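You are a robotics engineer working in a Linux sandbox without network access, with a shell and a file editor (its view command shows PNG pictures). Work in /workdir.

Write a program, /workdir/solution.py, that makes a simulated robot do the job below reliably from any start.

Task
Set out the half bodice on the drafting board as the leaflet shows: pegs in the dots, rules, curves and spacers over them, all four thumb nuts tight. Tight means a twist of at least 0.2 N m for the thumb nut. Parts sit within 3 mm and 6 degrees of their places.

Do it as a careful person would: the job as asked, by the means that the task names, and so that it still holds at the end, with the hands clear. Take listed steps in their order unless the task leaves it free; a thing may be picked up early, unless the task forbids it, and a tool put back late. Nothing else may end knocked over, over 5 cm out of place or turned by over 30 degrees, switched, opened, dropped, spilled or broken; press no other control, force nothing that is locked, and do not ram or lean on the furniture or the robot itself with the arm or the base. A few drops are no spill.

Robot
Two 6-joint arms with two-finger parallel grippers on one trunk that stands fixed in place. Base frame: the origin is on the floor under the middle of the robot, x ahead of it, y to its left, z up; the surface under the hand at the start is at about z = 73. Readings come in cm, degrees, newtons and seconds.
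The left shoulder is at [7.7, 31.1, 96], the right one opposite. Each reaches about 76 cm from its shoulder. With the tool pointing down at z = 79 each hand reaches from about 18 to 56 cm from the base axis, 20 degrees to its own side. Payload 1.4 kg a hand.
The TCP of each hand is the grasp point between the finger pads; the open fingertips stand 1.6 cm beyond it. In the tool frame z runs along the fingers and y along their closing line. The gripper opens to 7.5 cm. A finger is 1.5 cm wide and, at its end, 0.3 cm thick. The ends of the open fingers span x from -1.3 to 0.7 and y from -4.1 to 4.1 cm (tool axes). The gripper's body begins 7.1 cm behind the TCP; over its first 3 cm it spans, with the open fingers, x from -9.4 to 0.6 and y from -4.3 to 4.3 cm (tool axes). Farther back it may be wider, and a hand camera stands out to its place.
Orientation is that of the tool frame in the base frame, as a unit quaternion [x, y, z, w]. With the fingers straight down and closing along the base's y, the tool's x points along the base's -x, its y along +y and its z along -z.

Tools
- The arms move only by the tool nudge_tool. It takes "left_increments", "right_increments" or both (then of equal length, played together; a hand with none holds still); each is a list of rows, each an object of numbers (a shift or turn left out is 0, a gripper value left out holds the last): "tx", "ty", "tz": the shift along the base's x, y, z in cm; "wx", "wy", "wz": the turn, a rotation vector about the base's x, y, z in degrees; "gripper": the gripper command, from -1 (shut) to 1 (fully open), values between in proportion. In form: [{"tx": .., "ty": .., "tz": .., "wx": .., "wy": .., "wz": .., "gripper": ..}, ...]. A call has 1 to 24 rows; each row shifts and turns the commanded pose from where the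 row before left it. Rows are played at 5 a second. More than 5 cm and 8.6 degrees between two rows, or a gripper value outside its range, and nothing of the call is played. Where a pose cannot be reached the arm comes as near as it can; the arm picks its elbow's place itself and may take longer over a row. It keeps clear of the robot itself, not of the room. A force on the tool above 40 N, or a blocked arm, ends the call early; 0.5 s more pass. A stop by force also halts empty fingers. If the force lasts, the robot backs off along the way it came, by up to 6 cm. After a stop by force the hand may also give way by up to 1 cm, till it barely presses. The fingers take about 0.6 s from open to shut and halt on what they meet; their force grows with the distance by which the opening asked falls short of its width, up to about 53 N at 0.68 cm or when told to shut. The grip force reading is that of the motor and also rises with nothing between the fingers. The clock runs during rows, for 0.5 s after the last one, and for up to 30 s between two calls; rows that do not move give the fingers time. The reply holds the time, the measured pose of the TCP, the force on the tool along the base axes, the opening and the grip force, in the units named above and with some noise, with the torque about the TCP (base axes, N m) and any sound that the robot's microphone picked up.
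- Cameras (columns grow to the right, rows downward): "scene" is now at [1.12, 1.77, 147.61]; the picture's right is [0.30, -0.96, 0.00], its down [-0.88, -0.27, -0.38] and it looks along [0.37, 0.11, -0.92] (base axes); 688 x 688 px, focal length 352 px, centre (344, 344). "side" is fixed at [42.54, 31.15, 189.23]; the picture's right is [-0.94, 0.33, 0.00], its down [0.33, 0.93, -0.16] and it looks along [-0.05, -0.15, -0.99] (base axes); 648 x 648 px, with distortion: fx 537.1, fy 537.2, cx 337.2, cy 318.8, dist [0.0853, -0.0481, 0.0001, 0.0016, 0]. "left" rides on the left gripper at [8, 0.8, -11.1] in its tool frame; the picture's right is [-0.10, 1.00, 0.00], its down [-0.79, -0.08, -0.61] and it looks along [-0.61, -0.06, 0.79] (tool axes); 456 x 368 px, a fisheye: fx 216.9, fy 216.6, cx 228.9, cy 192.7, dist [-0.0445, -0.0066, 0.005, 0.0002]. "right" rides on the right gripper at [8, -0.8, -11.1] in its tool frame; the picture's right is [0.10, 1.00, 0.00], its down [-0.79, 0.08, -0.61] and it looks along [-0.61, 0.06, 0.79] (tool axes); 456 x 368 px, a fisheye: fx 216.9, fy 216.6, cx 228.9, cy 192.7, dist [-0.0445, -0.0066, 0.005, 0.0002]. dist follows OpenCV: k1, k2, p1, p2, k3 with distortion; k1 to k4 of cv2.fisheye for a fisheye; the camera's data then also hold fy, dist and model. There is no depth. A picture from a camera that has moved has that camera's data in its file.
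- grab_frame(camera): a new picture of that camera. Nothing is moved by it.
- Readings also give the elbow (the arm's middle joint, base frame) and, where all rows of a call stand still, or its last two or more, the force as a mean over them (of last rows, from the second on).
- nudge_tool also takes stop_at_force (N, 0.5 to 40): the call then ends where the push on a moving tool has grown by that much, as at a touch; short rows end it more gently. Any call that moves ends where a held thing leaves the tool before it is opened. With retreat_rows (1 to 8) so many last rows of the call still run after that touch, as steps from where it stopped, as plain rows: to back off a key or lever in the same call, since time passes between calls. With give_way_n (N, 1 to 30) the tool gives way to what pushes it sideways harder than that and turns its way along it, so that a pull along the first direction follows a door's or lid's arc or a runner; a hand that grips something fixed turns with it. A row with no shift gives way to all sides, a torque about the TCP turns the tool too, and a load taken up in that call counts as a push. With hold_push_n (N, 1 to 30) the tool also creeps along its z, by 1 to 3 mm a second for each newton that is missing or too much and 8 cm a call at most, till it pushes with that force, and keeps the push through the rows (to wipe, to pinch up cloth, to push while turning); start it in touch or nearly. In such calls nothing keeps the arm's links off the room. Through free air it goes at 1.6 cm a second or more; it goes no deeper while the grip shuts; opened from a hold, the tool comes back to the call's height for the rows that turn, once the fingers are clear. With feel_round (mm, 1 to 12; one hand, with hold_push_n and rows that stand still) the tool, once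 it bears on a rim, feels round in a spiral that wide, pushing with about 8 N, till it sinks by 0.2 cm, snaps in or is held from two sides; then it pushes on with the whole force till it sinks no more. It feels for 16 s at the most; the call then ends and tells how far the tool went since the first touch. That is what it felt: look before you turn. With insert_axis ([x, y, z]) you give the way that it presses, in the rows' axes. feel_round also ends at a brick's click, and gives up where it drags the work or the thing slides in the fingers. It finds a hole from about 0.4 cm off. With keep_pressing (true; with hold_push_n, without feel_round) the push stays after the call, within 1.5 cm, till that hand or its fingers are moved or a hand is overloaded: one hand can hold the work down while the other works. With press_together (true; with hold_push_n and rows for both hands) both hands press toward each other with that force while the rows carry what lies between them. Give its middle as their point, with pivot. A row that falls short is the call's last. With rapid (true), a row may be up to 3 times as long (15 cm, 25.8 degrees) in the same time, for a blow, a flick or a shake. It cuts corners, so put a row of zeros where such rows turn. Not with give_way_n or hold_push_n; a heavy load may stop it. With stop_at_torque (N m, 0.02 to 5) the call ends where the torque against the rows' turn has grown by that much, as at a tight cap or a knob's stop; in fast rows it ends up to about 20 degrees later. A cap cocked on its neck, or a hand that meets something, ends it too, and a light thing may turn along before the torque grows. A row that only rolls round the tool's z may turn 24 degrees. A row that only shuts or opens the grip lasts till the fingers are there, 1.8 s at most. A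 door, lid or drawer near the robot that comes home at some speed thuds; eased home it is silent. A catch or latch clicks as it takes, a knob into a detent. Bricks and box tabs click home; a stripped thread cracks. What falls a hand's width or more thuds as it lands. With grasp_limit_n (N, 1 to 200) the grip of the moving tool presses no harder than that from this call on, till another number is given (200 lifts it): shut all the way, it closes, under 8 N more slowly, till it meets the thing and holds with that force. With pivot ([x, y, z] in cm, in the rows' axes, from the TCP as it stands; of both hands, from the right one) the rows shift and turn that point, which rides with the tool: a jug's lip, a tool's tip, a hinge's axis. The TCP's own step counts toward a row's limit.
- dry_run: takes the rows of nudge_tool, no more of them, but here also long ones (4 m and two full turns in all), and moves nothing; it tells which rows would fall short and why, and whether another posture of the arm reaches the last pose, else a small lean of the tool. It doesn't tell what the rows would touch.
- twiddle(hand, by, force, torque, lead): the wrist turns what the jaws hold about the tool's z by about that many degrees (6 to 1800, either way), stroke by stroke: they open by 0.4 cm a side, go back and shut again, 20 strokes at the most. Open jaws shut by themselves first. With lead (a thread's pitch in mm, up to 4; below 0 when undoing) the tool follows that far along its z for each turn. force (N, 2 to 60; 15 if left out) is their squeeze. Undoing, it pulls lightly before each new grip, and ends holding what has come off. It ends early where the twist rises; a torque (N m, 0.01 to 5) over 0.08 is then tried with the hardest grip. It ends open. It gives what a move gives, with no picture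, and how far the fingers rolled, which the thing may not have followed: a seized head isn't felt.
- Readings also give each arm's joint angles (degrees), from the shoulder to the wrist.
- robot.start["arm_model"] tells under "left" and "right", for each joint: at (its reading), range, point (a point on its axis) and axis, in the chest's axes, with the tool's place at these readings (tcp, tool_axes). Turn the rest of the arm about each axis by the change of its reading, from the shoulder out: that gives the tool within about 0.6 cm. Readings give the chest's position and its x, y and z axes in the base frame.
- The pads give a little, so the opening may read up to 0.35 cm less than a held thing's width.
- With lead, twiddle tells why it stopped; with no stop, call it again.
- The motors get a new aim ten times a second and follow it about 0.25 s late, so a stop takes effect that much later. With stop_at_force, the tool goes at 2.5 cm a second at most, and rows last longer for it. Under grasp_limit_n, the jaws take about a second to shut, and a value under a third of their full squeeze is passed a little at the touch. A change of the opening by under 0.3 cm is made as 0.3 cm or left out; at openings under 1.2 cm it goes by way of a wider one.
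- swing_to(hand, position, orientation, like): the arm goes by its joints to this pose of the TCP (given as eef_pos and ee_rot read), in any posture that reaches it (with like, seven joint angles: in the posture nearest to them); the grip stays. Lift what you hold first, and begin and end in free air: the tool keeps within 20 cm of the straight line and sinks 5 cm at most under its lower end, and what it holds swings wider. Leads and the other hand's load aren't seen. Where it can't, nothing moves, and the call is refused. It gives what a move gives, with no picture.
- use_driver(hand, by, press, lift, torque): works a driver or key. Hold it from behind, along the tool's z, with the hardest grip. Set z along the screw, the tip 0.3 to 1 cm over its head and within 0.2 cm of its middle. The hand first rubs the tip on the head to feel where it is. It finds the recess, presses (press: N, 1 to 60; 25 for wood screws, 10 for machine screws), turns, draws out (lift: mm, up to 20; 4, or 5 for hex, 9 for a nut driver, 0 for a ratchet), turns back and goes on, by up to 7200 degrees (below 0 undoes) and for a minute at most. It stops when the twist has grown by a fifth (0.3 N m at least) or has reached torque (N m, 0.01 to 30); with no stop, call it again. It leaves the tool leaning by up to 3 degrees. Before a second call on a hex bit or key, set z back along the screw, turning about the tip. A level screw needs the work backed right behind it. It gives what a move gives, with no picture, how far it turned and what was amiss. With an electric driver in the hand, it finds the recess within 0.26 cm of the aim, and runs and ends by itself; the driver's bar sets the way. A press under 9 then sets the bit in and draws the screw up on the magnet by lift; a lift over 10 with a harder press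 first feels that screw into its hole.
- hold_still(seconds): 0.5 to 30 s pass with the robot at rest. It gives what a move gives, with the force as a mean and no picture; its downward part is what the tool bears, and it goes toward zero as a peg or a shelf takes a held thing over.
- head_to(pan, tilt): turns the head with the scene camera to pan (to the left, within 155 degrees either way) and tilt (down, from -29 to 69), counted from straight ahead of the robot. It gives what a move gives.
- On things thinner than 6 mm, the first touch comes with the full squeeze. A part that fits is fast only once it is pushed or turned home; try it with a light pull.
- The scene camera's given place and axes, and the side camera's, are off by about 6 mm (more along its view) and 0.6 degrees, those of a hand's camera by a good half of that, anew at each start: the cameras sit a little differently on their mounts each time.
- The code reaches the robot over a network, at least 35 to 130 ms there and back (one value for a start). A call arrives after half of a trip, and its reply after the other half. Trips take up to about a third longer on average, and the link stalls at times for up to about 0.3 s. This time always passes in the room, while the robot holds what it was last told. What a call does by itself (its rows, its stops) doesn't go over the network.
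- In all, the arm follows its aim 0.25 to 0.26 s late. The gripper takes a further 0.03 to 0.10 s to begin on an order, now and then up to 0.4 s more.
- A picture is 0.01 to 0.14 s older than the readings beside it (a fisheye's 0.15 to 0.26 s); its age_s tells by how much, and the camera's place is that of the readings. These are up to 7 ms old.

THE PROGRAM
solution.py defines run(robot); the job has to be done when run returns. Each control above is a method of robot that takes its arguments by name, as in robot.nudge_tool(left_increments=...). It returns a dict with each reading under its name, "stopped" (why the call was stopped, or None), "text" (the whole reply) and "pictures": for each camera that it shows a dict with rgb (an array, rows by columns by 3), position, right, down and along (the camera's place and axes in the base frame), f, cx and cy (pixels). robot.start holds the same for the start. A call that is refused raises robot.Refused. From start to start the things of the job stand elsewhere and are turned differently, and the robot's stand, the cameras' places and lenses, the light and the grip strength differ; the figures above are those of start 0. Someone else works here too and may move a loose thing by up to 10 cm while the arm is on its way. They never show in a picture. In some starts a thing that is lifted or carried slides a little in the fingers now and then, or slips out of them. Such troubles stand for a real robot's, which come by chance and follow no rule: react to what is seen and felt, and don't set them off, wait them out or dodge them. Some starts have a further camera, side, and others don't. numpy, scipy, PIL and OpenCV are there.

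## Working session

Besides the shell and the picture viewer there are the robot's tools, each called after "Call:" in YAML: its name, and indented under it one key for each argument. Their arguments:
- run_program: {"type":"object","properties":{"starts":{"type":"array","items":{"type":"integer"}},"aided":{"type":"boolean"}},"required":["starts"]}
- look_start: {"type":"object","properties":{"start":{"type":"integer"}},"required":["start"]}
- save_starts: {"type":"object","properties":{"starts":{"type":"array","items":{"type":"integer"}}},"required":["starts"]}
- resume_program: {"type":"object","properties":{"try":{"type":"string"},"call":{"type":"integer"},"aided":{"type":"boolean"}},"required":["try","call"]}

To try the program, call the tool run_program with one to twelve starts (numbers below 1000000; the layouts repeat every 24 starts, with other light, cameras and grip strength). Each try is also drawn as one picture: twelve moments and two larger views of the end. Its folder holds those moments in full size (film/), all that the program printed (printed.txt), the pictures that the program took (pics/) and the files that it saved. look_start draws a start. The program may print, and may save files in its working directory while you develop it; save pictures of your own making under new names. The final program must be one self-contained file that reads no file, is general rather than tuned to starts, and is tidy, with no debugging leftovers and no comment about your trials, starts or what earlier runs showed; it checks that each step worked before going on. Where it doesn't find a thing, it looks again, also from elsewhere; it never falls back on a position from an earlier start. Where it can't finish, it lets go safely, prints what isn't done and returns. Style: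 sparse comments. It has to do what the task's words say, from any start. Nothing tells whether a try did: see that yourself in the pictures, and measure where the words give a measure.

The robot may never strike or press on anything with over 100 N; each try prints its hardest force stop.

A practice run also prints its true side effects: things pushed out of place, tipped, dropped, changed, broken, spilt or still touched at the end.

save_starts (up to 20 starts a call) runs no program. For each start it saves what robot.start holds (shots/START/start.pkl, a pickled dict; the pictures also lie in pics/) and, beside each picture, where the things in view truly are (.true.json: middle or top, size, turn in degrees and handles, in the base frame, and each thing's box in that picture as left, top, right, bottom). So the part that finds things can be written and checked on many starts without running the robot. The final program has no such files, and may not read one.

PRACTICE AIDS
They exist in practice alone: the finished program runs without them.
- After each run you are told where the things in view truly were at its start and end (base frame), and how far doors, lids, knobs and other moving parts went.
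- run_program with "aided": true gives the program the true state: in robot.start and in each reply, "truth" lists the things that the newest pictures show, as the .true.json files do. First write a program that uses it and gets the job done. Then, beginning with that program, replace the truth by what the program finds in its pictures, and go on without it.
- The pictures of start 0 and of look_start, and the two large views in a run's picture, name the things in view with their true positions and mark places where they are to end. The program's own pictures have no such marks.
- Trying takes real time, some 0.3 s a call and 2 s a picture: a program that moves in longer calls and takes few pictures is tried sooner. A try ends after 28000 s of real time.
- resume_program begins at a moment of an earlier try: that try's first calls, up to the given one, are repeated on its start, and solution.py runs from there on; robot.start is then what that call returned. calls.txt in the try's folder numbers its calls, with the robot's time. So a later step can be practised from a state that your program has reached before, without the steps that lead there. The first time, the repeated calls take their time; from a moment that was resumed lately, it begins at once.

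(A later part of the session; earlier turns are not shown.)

```bash
cd /workdir && cat src/g_plan.py
```

```text
# ---------------------------------------------------------------- choosing grips

TILTS = rad([-20, -10, 0, 10, 20, 28, 35, 42, 48, 51, 54])
NUT_HOLD = 0.55


def hand_over(tilt):
    """The tool's pose with the fingertips on the ground and the pads around the origin."""
    R = pointing(0, tilt)
    middle = R @ (np.interp(deg(tilt), (-22, 0, 45), (TIP_BACK, 0, TIP_FRONT)), 0, TIP_Z)
    lowest = min((R @ (x, 0, TIP_Z))[2] for x in (TIP_FRONT, TIP_BACK))
    short = np.interp(deg(tilt), (48, 54), (0, 0.45))
    return pose(R, (-middle[0] - short, 0, -lowest))


def grips(shape):
    """Tool poses in the part's frame, and what each costs."""
    hands = np.array([hand_over(tilt) for tilt in TILTS])
    costs = (deg(TILTS) / 22) ** 2 + 1.0 * (TILTS < 0) + 0.5 * np.maximum(deg(TILTS) - 48, 0)
    if shape.round:
        return lift(RACK_TOP - PEG_IN_RACK if shape is PEG else 0) @ hands, costs
    off_centre = norm(shape.spine, axis=1)
    bend = np.abs(np.gradient(np.unwrap(shape.headings))) / 0.5
    by_hole = norm(shape.spine[:, None] - shape.holes, axis=2).min(1)
    k = np.flatnonzero((off_centre < 7) & (bend < 0.25) & (by_hole > 0.9))[::2]
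    ways = [0] if shape.reversible else [0, np.pi]
    spots = np.concatenate([flat(*shape.spine[k].T, shape.headings[k] + way) for way in ways])
    spot_costs = np.tile((off_centre[k] / 3) ** 2 + 5 * bend[k] + 0.5 * (by_hole[k] < 2), len(ways))
    return (spots[:, None] @ hands).reshape(-1, 4, 4), (spot_costs[:, None] + costs).ravel()


def turns(shape):
    """The turns that leave the part looking the same."""
    return flat(0, 0, 0, rad(np.arange(0, 360, 10 if shape.round else 180 if shape.reversible else 360)))


def gape(shape):
    return shape.width + (1.6 if shape is PEG else 1.0)


def pose_costs(arm, relief, T, opening):
    """What it costs to come straight down to each of the poses T."""
    shape, T = T.shape[:-2], T.reshape(-1, 4, 4)
    costs = np.full(len(T), np.inf)
    k = np.flatnonzero(slack(arm.solve(T, 0)) > -8)
    if len(k):
        q = arm.solve(T[k], 2)
        high = lift(np.maximum(CARRY + 1.6 - T[k, 2, 3], 2)) @ T[k]
        over = arm.solve(high, 2)
        room, straight = np.minimum(slack(q), slack(over)), np.maximum(56 - deg(np.minimum(q, over)[:, 2]), 0) / 8
        k, q, room, straight = (a[room > 0] for a in (k, q, room, straight))
    if len(k):
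        costs[k] = relief.crowding(T[k], opening) + 3 / (1 + room / 3) + straight + 0.3 * q[:, 5] ** 2 + 2 * q[:, 4] ** 2
    return costs.reshape(shape)


def grip_costs(arm, relief, shape, places, G, opening):
    """For each place of the part and each grip: the cost, and the part's pose turned to suit."""
    turned = places[..., None, :, :] @ turns(shape)
    costs = pose_costs(arm, relief, turned[..., None, :, :] @ G, opening)
    return costs.min(-2), np.take_along_axis(turned, costs.argmin(-2)[..., None, None], -3)


def round_nut(seat, yaw, grip, height=NUT_HOLD):
    """The tool's pose round a nut that stands at that height over its seat."""
    return flat(*seat[:3, 3], yaw) @ lift(height) @ grip


def turning_room(arm, relief, seat, grip):
    """The longest row of yaws, clockwise, through which the hand can turn a nut."""
    x, y = seat[:2, 3] - arm.foot[:2]
    yaws = np.arctan2(y, x) + rad(np.arange(100, -101, -5))
    T = round_nut(seat, yaws, grip)
    free = np.isfinite(relief.crowding(T, gape(NUT))) & (off_plate(apply(T, BODY)) > 1.3)
    free &= np.minimum(slack(arm.solve(T)), slack(arm.solve(lift(2) @ T))) > 4
    return max((row[good] for row, good in zip(*(np.split(a, np.flatnonzero(~free)) for a in (yaws, free)))), key=len)


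def put_costs(arm, relief, shape, goal, G):
    """The same for the goal. A rule may lean on its pins so that the hand clears the plate; a nut needs room to turn."""
    if shape is NUT:
        rooms = [turning_room(arm, relief, goal, grip) for grip in G]
        ends = np.array([flat(*goal[:3, 3], yaws[max(len(yaws) // 2 - 6, 0)] if len(yaws) else 0) for yaws in rooms])
        strokes = np.array([40 / len(yaws) if len(yaws) > 6 else np.inf for yaws in rooms])
        return strokes + (deg(TILTS) / 8) ** 2 + pose_costs(arm, relief, ends @ G, gape(NUT)), ends
    leans = np.zeros(1) if shape.round else np.array([0, -4, 4, -7, 7])
    first, axis = shape.holes[0], unit(shape.holes[-1] - shape.holes[0])
    goals = goal @ shift(first) @ pose(rot(np.outer(rad(leans), axis))) @ shift(-first)
    costs, ends = grip_costs(arm, relief, shape, goals, G, shape.width + 0.7)
    costs += (leans[:, None] / 4) ** 2 + (deg(np.arccos(-G[:, 2, 2].clip(-1, 1))) / 22) ** 2
    return costs.min(0), ends[costs.argmin(0), np.arange(len(G))]


class Leg:
    """One move of a part: the arm, the tool's pose in the part's frame, the part's pose at both ends.

    It seats the part, lays it down for a new grip ("relay") or drags it with a fingertip to where it can be gripped.
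    """

    def __init__(self, kind, cost, arm, grip, start, end):
        self.kind, self.cost, self.arm, self.grip, self.start, self.end = kind, cost, arm, grip, start, end


def resting_places(board, relief, shape):
    """Bare spots of the board where a part can be laid down for a new grip."""
    yaws = [0] if shape.round else rad(np.arange(0, 180 if shape.reversible else 360, 22.5))
    x, y, yaw = grid(np.arange(-15, 20, 2.5), np.arange(-6, 10, 2.5), yaws).T
    places = board @ flat(x, y, 0, yaw)
    return places[relief.depth(apply(places, np.vstack([shape.outline[::2], shape.holes])), 3) < 0.1]


def plan(arms, relief, board, thing, goal):
    """The first leg of the cheapest way to bring a thing to goal, directly or by way of the board."""
    shape = thing.shape
    G, own = grips(shape)
    picks = {arm: grip_costs(arm, relief, shape, thing.pose, G, gape(shape)) for arm in arms}
    puts = {arm: put_costs(arm, relief, shape, goal, G) for arm in arms}
    legs = []
    for arm in arms:
        costs = own + picks[arm][0] + puts[arm][0]
        k = costs.argmin()
        legs.append(Leg("seat", costs[k], arm, G[k], picks[arm][1][k], puts[arm][1][k]))
    if shape is not PEG and min(leg.cost for leg in legs) > 8:
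        places = resting_places(board, relief, shape)
        onward = np.full(len(places), 60.0)
        for arm in arms:
            costs = own + puts[arm][0]
            k = promising(costs, G)
            if len(k) and len(places):
                onward = np.minimum(onward, (costs[k] + grip_costs(arm, relief, shape, places, G[k], gape(shape))[0]).min(1))
        keep = np.argsort(onward + 0.1 * norm(places[:, :3, 3] - board[:3, 3], axis=1))[:200]
        for arm in arms:
            costs = own + picks[arm][0]
            k = promising(costs, G)
            if len(k) and len(keep):
                there, ends = grip_costs(arm, relief, shape, places[keep], G[k], gape(shape))
                total = 5 + costs[k] + there + onward[keep, None]
                i, j = np.unravel_index(total.argmin(), total.shape)
                legs.append(Leg("relay", total[i, j], arm, G[k[j]], picks[arm][1][k[j]], ends[i, j]))
    best, ease = min(legs, key=lambda leg: leg.cost), min((own + picks[arm][0]).min() for arm in arms)
    if shape is not PEG and (np.isinf(best.cost) or ease > 9 and shape is not NUT):
        drag = min(drags(arms, relief, thing), key=lambda leg: leg.cost, default=best)
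        if drag.cost < ease + 3 or np.isinf(best.cost):
            best, drag.cost = drag, drag.cost + 20
    return best if np.isfinite(best.cost) else None


def drags(arms, relief, thing):
    """Ways to drag a thing over free ground, with the shut fingers' lowest corner on its top."""
    shape, start = thing.shape, thing.pose
    ways = np.concatenate([ring(0, length, 16)[0] for length in (3, 6, 9)])
    swept = apply(shift(np.linspace(0.2, 1, 9)[:, None, None] * ways) @ start, shape.outline[::2])
    ways = ways[relief.depth(swept, 1).max(0) < 0.1]
    if not len(ways):
        return
    G, own = grips(shape)
    k = np.argsort(own)[:40]
    onward = np.min([own[k] + grip_costs(arm, relief, shape, shift(ways) @ start, G[k], gape(shape))[0] for arm in arms], (0, 2))
    best = np.argsort(onward + 0.1 * norm(ways, axis=1))[:12]
    ways, onward = ways[best], onward[best]
    yaw, lean, spin = rad(grid(np.arange(-90, 91, 15), (15, 25, 35, 43, 50, 56), np.arange(-75, 76, 25))).T
    top = apply(start, shape.spine[norm(shape.spine, axis=1).argmin()] + shape.height * UP)
    for arm in arms:
        R = pointing(np.arctan2(*(top - arm.foot)[1::-1]) + yaw, lean) @ about(2, spin)
        corners = apply(pose(R), finger_points(0, FINGER[:1]))
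        weights = np.exp(-20 * corners[..., 2:])
        T = pose(R, top - (weights * corners).sum(1) / weights.sum(1))
        costs = pose_costs(arm, relief, T, 0) + (deg(lean) / 50) ** 2
        k = np.argsort(costs)[:30]
        on_the_way = pose_costs(arm, relief, shift(np.array([0.3, 0.65, 1])[:, None, None, None] * ways[:, None]) @ T[k], 0)
        total = (costs[k] + on_the_way.mean(0)) / 2 + onward[:, None]
        i, j = np.unravel_index(total.argmin(), total.shape)
        yield Leg("drag", total[i, j], arm, inv(start) @ T[k[j]], start, shift(ways[i]) @ start)


def promising(costs, G):
    """The cheapest few grips, no two of them much alike."""
    chosen = []
    for k in np.argsort(costs)[:np.isfinite(costs).sum()]:
        if len(chosen) < 8 and all(norm(G[k, :3, 3] - G[j, :3, 3]) / 2 + norm(G[k, :3, :3] - G[j, :3, :3]) * 2.5 > 1 for j in chosen):
            chosen.append(k)
    return np.array(chosen, int)
```

```bash
cd /workdir && python3 vn.py 037_start92 286 288 292 297 -k 2 -n 2
```

```text
(no output)
```

View /workdir/v/a.png

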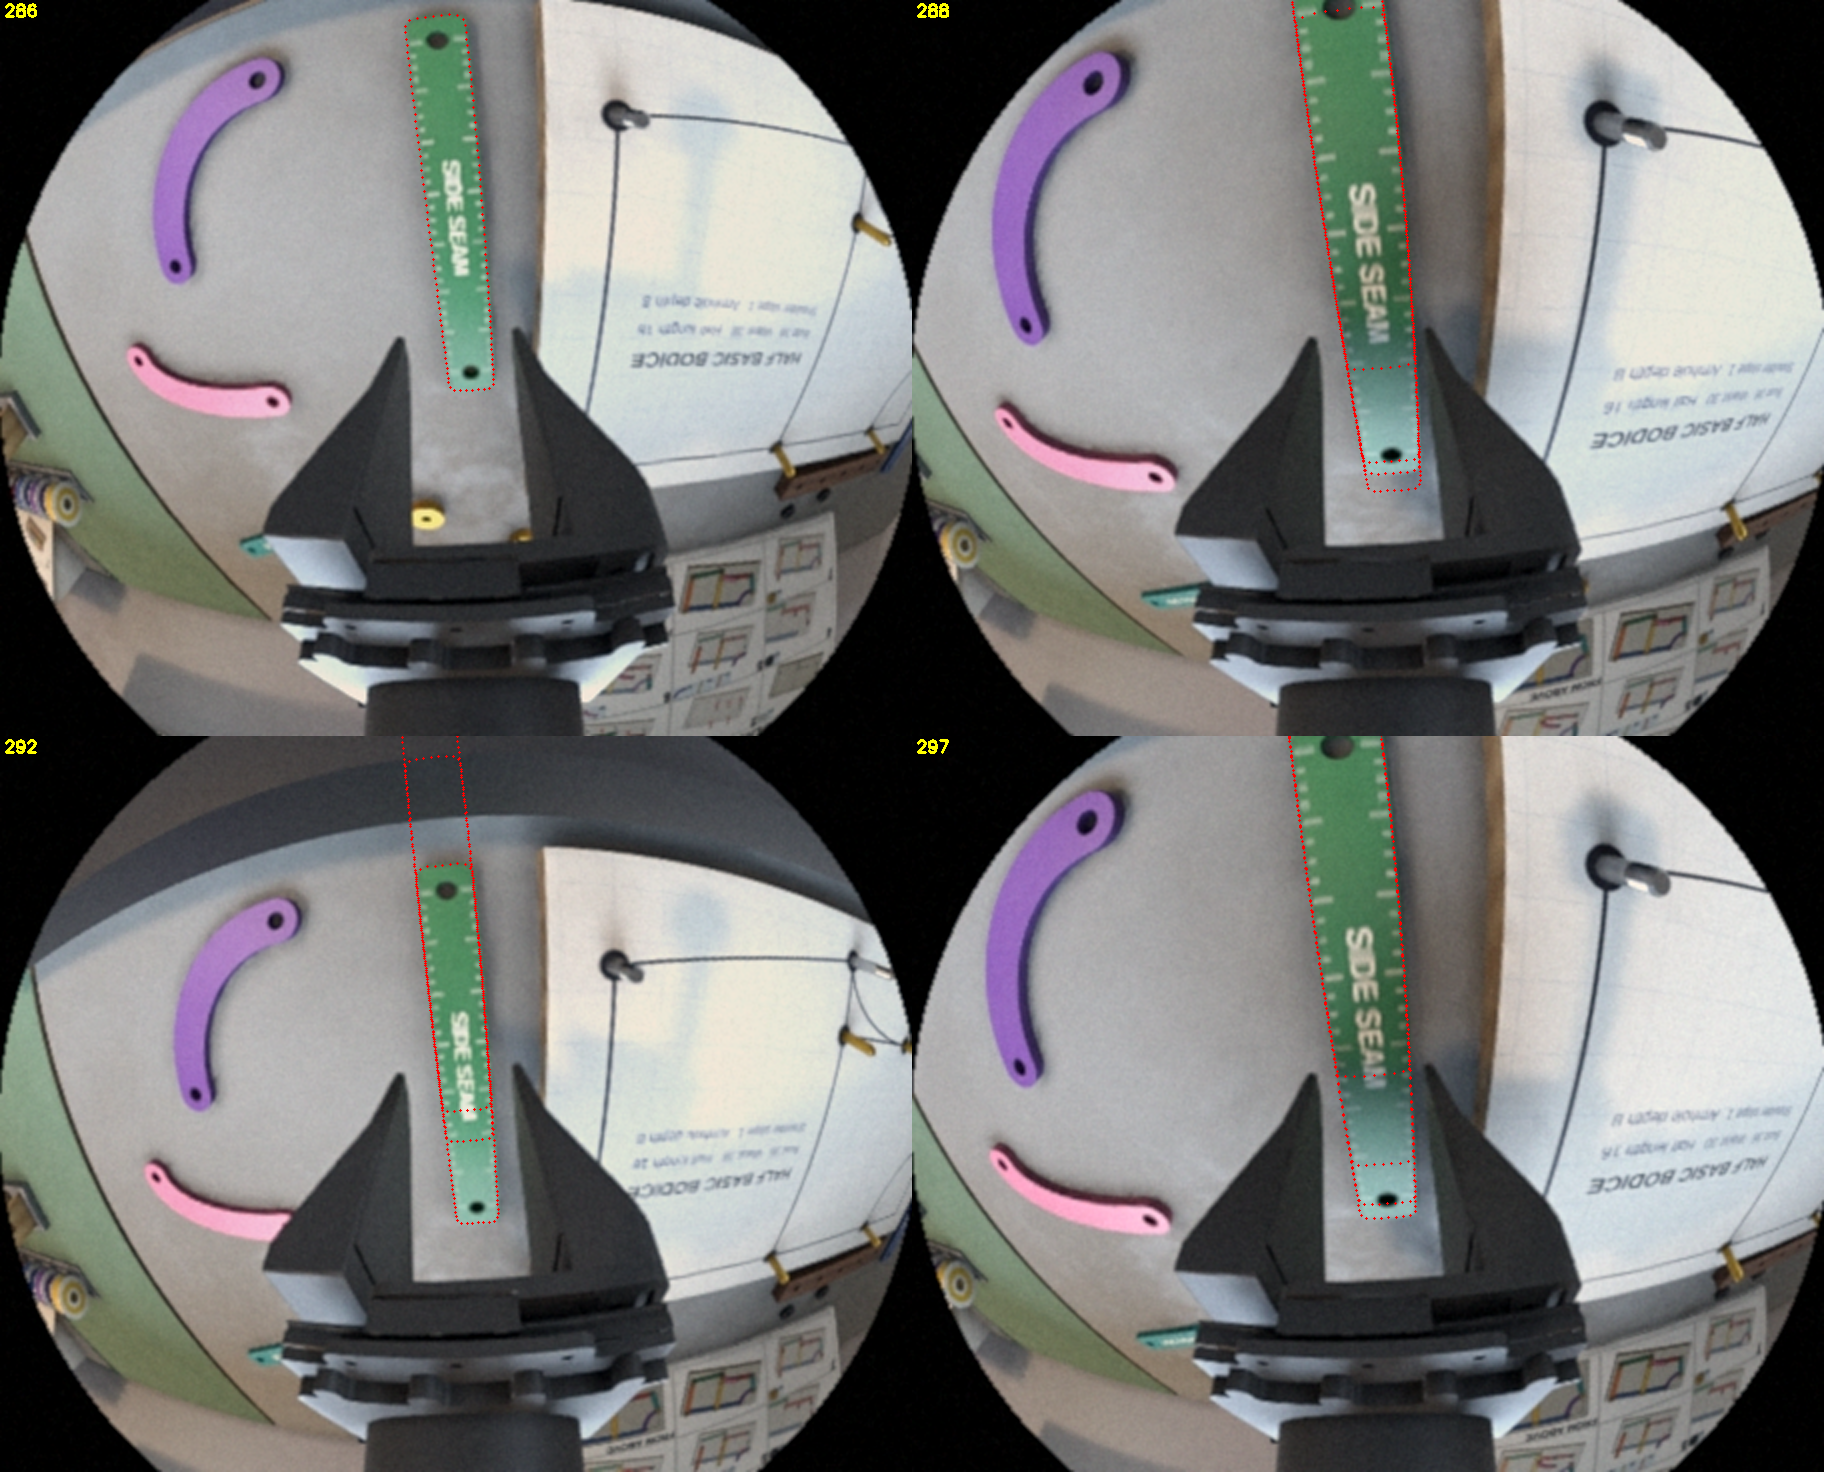

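```bash
cd /workdir && sed -n '/PLAN the thumb nut at the nape/,$p' runs/037_start93/notes.txt | grep -E "PLAN|sight|TROUBLE|stock|grip" | cut -c1-220 | head -60
```

```text
c995 t1753 w3234 PLAN the thumb nut at the nape point right relay 10.47 tilt 42.00 [26. 64. 69.  3.  3.  5.] [ 60.  44. 101. -11.  -3.  -1.]
c998 t1759 w3237 sight #998 nut 0.82 45 moved [ 1.52 -0.15] 0.00
c1000 t1761 w3239 sight #1000 nut 0.47 26 moved [-3.93 -1.43] -0.00
c1000 t1761 w3239 TROUBLE the nut is not where it was
c1005 t1773 w3246 stock [('nut', array([61.27,  7.27, 73.  ])), ('nut', array([62.61, -4.26, 73.  ]))]
c1005 t1773 w3246 PLAN the thumb nut at the nape point left relay 11.55 tilt 42.00 [-29.  66.  62.  19. -31. -41.] [-26.  24. 143. -31.   0.   1.]
c1010 t1787 w3252 sight #1010 nut 0.98 54 moved [3.25 3.41] -0.00
c1012 t1789 w3254 sight #1012 nut 0.89 49 moved [ 0.28 -2.31] -0.00
c1015 t1792 w3256 sight #1015 nut 0.95 52 moved [ 0.26 -0.18] -0.00
c1021 t1801 w3260 grip nut over -0.10 off [ 1.45 -0.21  0.37] width 2.66
c1030 t1818 w3288 PLAN the thumb nut at the nape point left seat 1.51 tilt 0.00 [-26.  46.  89.  42.  -1.   0.] [ 36.  36. 102.  40.  -1. -26.]
c1033 t1824 w3291 sight #1033 nut 0.91 50 moved [-0.1   0.19] 26.75
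c1035 t1826 w3293 sight #1035 nut 0.93 51 moved [ 0.3  -0.22] 0.00
c1040 t1834 w3323 grip nut over -0.08 off [ 1.1  -1.63  0.33] width 2.66
c1092 t1990 w3944 PLAN the thumb nut at the under point right relay 11.69 tilt 42.00 [26. 64. 69.  3.  3.  5.] [ 60.  44. 101. -11.  -3.  -1.]
c1097 t2006 w3952 sight #1097 nut 0.64 35 moved [0.49 0.49] 0.00
c1099 t2008 w3953 sight #1099 nut 0.45 25 moved [-3.2  -0.48] -0.00
c1099 t2008 w3953 TROUBLE the nut is not where it was
c1104 t2020 w3960 stock [('nut', array([62.6 , -4.27, 73.  ]))]
c1104 t2020 w3961 PLAN the thumb nut at the under point right relay 11.69 tilt 42.00 [26. 64. 69.  3.  3.  5.] [ 60.  44. 101. -11.  -3.  -1.]
c1108 t2031 w3967 sight #1108 nut 0.56 31 moved [0.61 0.95] 0.00
c1110 t2033 w3968 sight #1110 nut 0.44 24 moved [-3.69 -0.64] -0.00
c1110 t2033 w3968 TROUBLE the nut is not where it was
c1115 t2045 w3975 stock [('nut', None)]
c1157 t2129 w4021 PLAN the thumb nut at the under point right relay 8.86 tilt 20.00 [-29.  55.  78.  24.  -0.   1.] [61. 50. 80. 26. -2. -1.]
c1160 t2133 w4024 sight #1160 nut 0.29 16 moved [2.19 5.55] 0.00
c1160 t2133 w4024 sight #1160 nut 0.18 10 moved [37.66 -1.75] 0.00
c1160 t2133 w4024 sight #1160 nut 0.25 14 moved [2.82 3.2 ] -0.00
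c1160 t2133 w4024 TROUBLE the nut is not where it was
c1163 t2140 w4028 stock [('nut', None)]
c1205 t2224 w4074 PLAN the thumb nut at the under point right relay 8.86 tilt 20.00 [-29.  55.  78.  24.  -0.   1.] [61. 50. 80. 26. -2. -1.]
c1208 t2229 w4077 sight #1208 nut 0.33 18 moved [2.16 5.03] -0.00
c1208 t2229 w4077 sight #1208 nut 0.25 14 moved [2.66 4.  ] -0.00
c1208 t2229 w4077 TROUBLE the nut is not where it was
c1211 t2235 w4082 stock [('nut', None)]
c1253 t2320 w4133 PLAN the thumb nut at the under point right relay 9.06 tilt 20.00 [-27.  63.  62.  32.   0.   3.] [61. 50. 80. 26. -2. -1.]
c1256 t2324 w4136 sight #1256 nut 0.31 17 moved [2.5  3.52] -0.00
c1256 t2324 w4136 sight #1256 nut 0.22 12 moved [-39.99   7.66] -0.00
c1256 t2324 w4136 sight #1256 nut 0.29 16 moved [1.47 3.5 ] 0.00
c1256 t2324 w4136 TROUBLE the nut is not where it was
c1259 t2330 w4141 stock [('nut', None)]
c1301 t2415 w4191 PLAN the thumb nut at the under point right relay 9.13 tilt 20.00 [-27.  63.  62.  32.   0.   3.] [61. 50. 80. 26. -2. -1.]
c1304 t2419 w4194 sight #1304 nut 0.33 18 moved [2.7  4.95] -0.00
c1304 t2419 w4194 sight #1304 nut 0.25 14 moved [-39.49   9.15] -0.00
c1304 t2419 w4194 sight #1304 nut 0.33 18 moved [1.98 4.86] 0.00
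c1304 t2419 w4194 TROUBLE the nut is not where it was
c1307 t2425 w4198 stock [('nut', None)]
c1349 t2509 w4245 PLAN the thumb nut at the under point right relay 8.86 tilt 20.00 [-29.  55.  78.  24.  -0.   1.] [61. 50. 80. 26. -2. -1.]
c1352 t2514 w4248 sight #1352 nut 0.25 14 moved [1.11 4.76] 0.00
c1352 t2514 w4248 sight #1352 nut 0.31 17 moved [50.87 -2.45] 0.00
c1352 t2514 w4248 sight #1352 nut 0.31 17 moved [1.69 3.08] -0.00
c1352 t2514 w4248 TROUBLE the nut is not where it was
c1355 t2520 w4252 stock [('nut', None)]
c1400 t2610 w4301 TROUBLE nothing for the thumb nut at the under point is in sight and in reach
c1403 t2614 w4305 stock [('nut', array([62.61, -4.26, 73.  ]))]
c1403 t2614 w4305 PLAN the thumb nut at the under point right relay 11.69 tilt 42.00 [26. 64. 69.  3.  3.  5.] [ 60.  44. 101. -11.  -3.  -1.]
c1407 t2625 w4311 sight #1407 nut 0.56 31 moved [0.28 0.56] 0.00
c1409 t2627 w4312 sight #1409 nut 0.51 28 moved [-3.22 -0.65] 0.00
c1412 t2630 w4314 sight #1412 nut 0.51 28 moved [-1.08 -0.51] 0.00
c1415 t2633 w4317 sight #1415 nut 0.53 29 moved [1.32 0.81] -0.00
```

```bash
cd /workdir && sed -n '/PLAN the thumb nut at the under/,$p' runs/037_start74/notes.txt | cut -c1-220 | head -40; cat src/f_table.py | sed -n '1,140p'
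```

```text
c1456 t2653 w4807 PLAN the thumb nut at the under point right relay 21.56 tilt 54.00 [ 8. 84. 35.  9. -2. -1.] [ 44.  37. 132. -40.  -4.  -1.]
c1462 t2669 w4816 sight #1462 nut 0.73 40 moved [-0.62 -3.73] -0.00
c1464 t2672 w4818 sight #1464 nut 0.55 30 moved [-1.92  0.27] -0.00
c1465 t2674 w4819 land [-2.82 -1.36 -3.13]
c1467 t2677 w4820 land [-5.17 -1.8  -4.71]
c1469 t2680 w4822 land [-3.01 -2.43 -2.89]
c1472 t2684 w4824 grip nut over -0.13 off [ 1.01 -1.83  1.61] width 0.00
c1472 t2684 w4824 TROUBLE the fingers did not close on the nut
c1472 t2684 w4824 CHECKPOINT
c1477 t2696 w4831 follow [(np.float64(1.0), 99)] [np.float64(0.32049956825528525)]
c1477 t2696 w4831 stock [('nut', array([ 76.46, -19.76,  73.  ]))]
c1477 t2696 w4832 PLAN the thumb nut at the under point right drag 27.85 tilt 56.00 [ 10.  85.  38.   4. -12. -82.] [ 14.  64.  84. -21.  -9. -80.]
c1481 t2708 w4838 sight #1481 nut 0.78 43 moved [ 0.94 -4.41] -0.00
c1483 t2710 w4839 sight #1483 nut 0.94 33 moved [2.11 2.43] 0.00
c1486 t2713 w4842 sight #1486 nut 0.97 37 moved [0.99 0.4 ] -0.00
c1489 t2717 w4844 sight #1489 nut 0.95 36 moved [-0.05  0.04] -0.00
c1492 t2720 w4847 sight #1492 nut 0.97 37 moved [0.83 0.5 ] -0.00
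c1493 t2722 w4848 land [-2.51 -0.35 -4.69]
c1495 t2725 w4850 land [-4.17 -0.65 -4.71]
c1497 t2727 w4852 land [-3.17 -0.47 -4.18]
c1499 t2730 w4855 drag -0.12 [-8.83  1.76  0.  ] [ 2.82 -0.32 -1.86]
c1501 t2737 w4859 dragged [ 0.88 -0.28 -1.32] [7.9, 0.0, -3.8]
c1504 t2740 w4861 sight #1504 nut 0.00 0 moved [0. 0.] 0.00
c1504 t2740 w4861 TROUBLE the nut is not where it was
c1504 t2740 w4861 CHECKPOINT
c1509 t2752 w4867 follow [(np.float64(1.0), 99)] [np.float64(0.3180546888441104)]
c1509 t2752 w4868 stock [('nut', array([ 75.13, -19.08,  73.  ]))]
c1509 t2752 w4868 PLAN the thumb nut at the under point right drag 26.01 tilt 56.00 [ 11.  80.  49.  -2. -12. -82.] [ 11.  61.  91. -25. -12. -82.]
c1513 t2764 w4874 sight #1513 nut 0.42 23 moved [-2.47  1.86] 0.00
c1513 t2764 w4874 sight #1513 nut 0.42 23 moved [-2.63  1.75] -0.00
c1513 t2764 w4874 TROUBLE the nut is not where it was
c1513 t2764 w4874 CHECKPOINT
c1518 t2777 w4881 follow [(np.float64(1.0), 99)] [np.float64(0.3210258283932456)]
c1518 t2777 w4881 stock [('nut', array([ 75.14, -19.1 ,  73.  ]))]
c1518 t2777 w4881 PLAN the thumb nut at the under point right drag 26.02 tilt 56.00 [ 11.  80.  49.  -1. -12. -82.] [ 11.  61.  91. -25. -12. -82.]
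c1522 t2789 w4887 sight #1522 nut 0.45 25 moved [-3.48  1.51] -0.00
c1522 t2789 w4887 sight #1522 nut 0.45 25 moved [-3.41  1.54] -0.00
c1522 t2789 w4887 TROUBLE the nut is not where it was
c1522 t2789 w4887 CHECKPOINT
c1526 t2801 w4893 follow [(np.float64(0.9797979797979798), 97)] [np.float64(0.3062514491427797)]
# ---------------------------------------------------------------- what stands where

WORK_AREA = ((14, 82), (-55, 84))
LEAFLET = box(6.0, 22.0) + (5.2, 0, 0)
LEAFLET_TOP = TABLE + 36
CARRY = TOP + 6.0


class Thing:
    def __init__(self, name, shape, pose=None):
        self.name, self.shape, self.pose = name, shape, pose
        self.lifted, self.place = False, None
        self.turned, self.spared, self.tight = 0.0, 0, False


class Relief:
    """Heights of everything on the table, also widened by some margins."""
    STEP, CORNER, MARGINS = 0.2, np.array([-30.0, -90.0]), (0.2, 0.4, 0.6, 1.2)

    def __init__(self, solids):
        z = np.full((650, 1000), TABLE, np.float32)
        for outline, top in sorted(solids, key=lambda solid: solid[1]):
            cells = np.rint(((outline[:, :2] - self.CORNER) / self.STEP - 0.5)[:, ::-1] * 16).astype(np.int32)
            cv2.fillPoly(z, [cells], float(top), shift=4)
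        sizes = [2 * round(m / self.STEP) - 1 for m in self.MARGINS]
        self.maps = [cv2.dilate(z, cv2.getStructuringElement(cv2.MORPH_ELLIPSE, (s, s))) for s in sizes]

    def depth(self, X, level):
        """How deep the deepest of each set of points lies in something."""
        cell = ((X[..., :2] - self.CORNER) / self.STEP).astype(int)
        return (self.maps[level][cell[..., 0].clip(0, 649), cell[..., 1].clip(0, 999)] - X[..., 2]).max(-1)

    def crowding(self, T, opening):
        """What it costs to have the hand at each of the poses T; infinite where it would touch something."""
        tips, roots = apply(T, finger_points(opening, FINGER[:5])), apply(T, finger_points(opening, FINGER[5:]))
        body = apply(T, BODY)
        hit = (self.depth(tips, 0) > 0.25) | (self.depth(roots, 2) > -0.2) | (self.depth(body, 2) > 0.1)
        tight = 4.0 * (self.depth(tips, 1) > 0.25) + 1.5 * (self.depth(tips, 2) > 0.25)
        tight += 2.0 * (self.depth(roots, 3) > -0.5) + 2.0 * (self.depth(body, 3) > -1.5)
        room = off_plate(np.concatenate([roots, body], -2))
        return np.where(hit | (room < 0.3), np.inf, tight + 4 * np.maximum(1.8 - room, 0) ** 2)


def hide_thing(picture, shape, T, margin=0.3):
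    X = apply(T, shape.core)
    sizes = 1.2 * picture.f[0] * (shape.width / 2 + margin) / norm(X - picture.place[:3, 3], axis=1)
    for uv, size in zip(np.rint(picture.pixel(X)).astype(int), sizes):
        cv2.circle(picture.open, uv.tolist(), int(size) + 2, 0, -1)


def hide_prism(picture, outline, low, high):
    X = resample(outline, 2.0)[0] * (1, 1, 0)
    picture.hide_hull(np.vstack([X + low * UP, X + high * UP]), 1)


def band(X, D, inside, outside):
    """Points just inside an outline, which count for it, and just outside, which count against it."""
    out = np.cross(D, UP)
    return np.vstack([X - inside * out, X + outside * out]), np.repeat([1, -1], len(X)) / len(X)


def find_slabs(picture, shape, area, z, yaws=None):
    """Scores and poses of where such a rule or curve may lie at height z, the best first."""
    X, weights = band(shape.outline, shape.ways, 0.45, 0.7)
    layers = [(np.minimum(picture.patches(shape.hue, picture.span(5, z)) / 0.6, 1) - 0.5, X, weights)]
    if yaws is None:
        yaws = rad(np.arange(0, 180 if shape.reversible or shape.lopsided else 360, 3))
    return [(score, levelled(T, z)) for score, T in picture.search(layers, z + 0.7 * THICK, area, yaws) if score > 0.3]


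def match_rims(picture, shape, known, radius):
    """The same for a nut or spacer near known, by its rims alone: a spacer's top may gleam like the table."""
    eye, steps = apply(inv(known), picture.place[:3, 3]), np.arange(-radius, radius, 0.08)
    offsets = vec(steps[:, None], steps, 0)
    level = np.log(picture.rgb.max(2) + 20) / 0.3 if shape is SPACER else picture.colour(GOLD) / -15

    def rises(X, D):
        n = picture.edge_axes(known, X, D)[2]
        uv = picture.pixel(apply(known, X) + offsets[:, :, None])
        rise = picture.sample(level, uv + 1.3 * n) - picture.sample(level, uv - 1.3 * n)
        return np.clip(rise, -1, 1) * picture.sample(picture.open, uv)

    rims = [rises(*shape.silhouette(eye))]
    if shape is SPACER:
        rims.append(np.abs(rises(*shape.hole_rims())))
        if len(shape.wall_top(eye)[0]):
            rims.append(-rises(*shape.wall_top(eye)))
    score = np.concatenate(rims, 2).mean(2).astype(np.float32)
    return [(score[p], shift(known[:3, 3] + offsets[p])) for p in summits(score, 21, 0.25)]


def find_discs(picture, shape, area, z):
    """The same anywhere in an area: a nut or spacer stands out from the ground on nearly all sides."""
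    step, radius = 0.15, shape.width / 2
    xs, ys = (np.arange(lo - 3, hi + 3, step) for lo, hi in area)
    uv = picture.pixel(vec(xs[:, None], ys, z + 0.6 * shape.height))
    if shape is SPACER:
        image = -np.log(picture.rgb.max(2) + 10) - 0.5 * np.ptp(picture.rgb, axis=2) / (picture.grey + 15)
    else:
        image = picture.patches(GOLD, picture.span(5, z))
    view, seen = cv2.GaussianBlur(picture.sample(image, uv), (0, 0), 1.3), picture.sample(picture.open, uv) > 0
    steps = []
    for way in ring(0, 1, 16)[0][:, :2]:
        inner, outer = (-np.rint(way * r / step).astype(int) for r in (0.62 * radius, radius + 0.75))
        steps.append((np.roll(view, inner, (0, 1)) - np.roll(view, outer, (0, 1))) * np.roll(seen, inner, (0, 1)))
    score = cv2.GaussianBlur(np.sort(np.minimum(steps, 0.7), 0)[2:8].mean(0), (0, 0), 1)[20:-20, 20:-20]
    spots = [shift((xs[i + 20], ys[j + 20], z)) for i, j in summits(score, 21, 0.1, 50)]
    return sorted((match for T in spots for match in match_rims(picture, shape, T, 0.5)[:1]), key=lambda match: -match[0])


def find_leaflet(picture, board):
    y = np.arange(-25, 25.1, 0.5)
    weights = np.where(np.abs(y) < 21.3, 1.0, -1.0) / len(y)
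    layers = [(picture.contrast(), np.vstack([vec(0.5, y, 0), vec(-0.7, y, 0)]), np.r_[weights, -weights])]
    return picture.search(layers, TABLE, ((board[0, 3] + 19, 78), (-20, 50)), rad(np.arange(-24, 25, 1.5)))[0][1]


def find_rack(picture):
    X, weights = band(*resample(RACK, 0.4), 0.6, 1.3)
    layers = [(np.minimum(picture.colour(WOOD, True) / 0.13, 1) - 0.5, X, weights)]
    score, T = picture.search(layers, RACK_TOP - 0.6, WORK_AREA, rad(np.arange(0, 180, 2)))[0]
    return levelled(T, TABLE) if score > 0.35 else None


def polar(arm, T):
    """A tool pose as reach, heading, height, yaw from that heading, tilt and roll."""
    x, y, z = T[:3, 3] - arm.foot * (1, 1, 0)
    heading = np.arctan2(y, x)
    yaw, pitch, roll = Rotation.from_matrix(T[:3, :3] @ about(1, np.pi)).as_euler("ZYX")
    return np.array([np.hypot(x, y), heading, z, wrap(yaw - heading), -pitch, roll])


def from_polar(arm, c):
    r, heading, z, yaw, tilt, roll = np.moveaxis(np.asarray(c, float), -1, 0)
    R = about(2, heading + yaw) @ about(1, -tilt) @ about(0, roll) @ about(1, np.pi)
    return pose(R, vec(r * np.cos(heading), r * np.sin(heading), z) + arm.foot * (1, 1, 0))


class Table:
    """The robot's knowledge of the table, and its ways of moving and looking over it."""
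```

```bash
cd /workdir && python3 vn.py 037_start93 998 1000 1110 1160 1256 1409 -k 2 -n 3 -c 100 60 360 290 && cp v/a.png v/b.png && python3 vn.py 037_start74 1462 1464 1481 1492 1504 1513 -k 2 -n 3 -c 100 60 360 290
```

```text
(no output)
```

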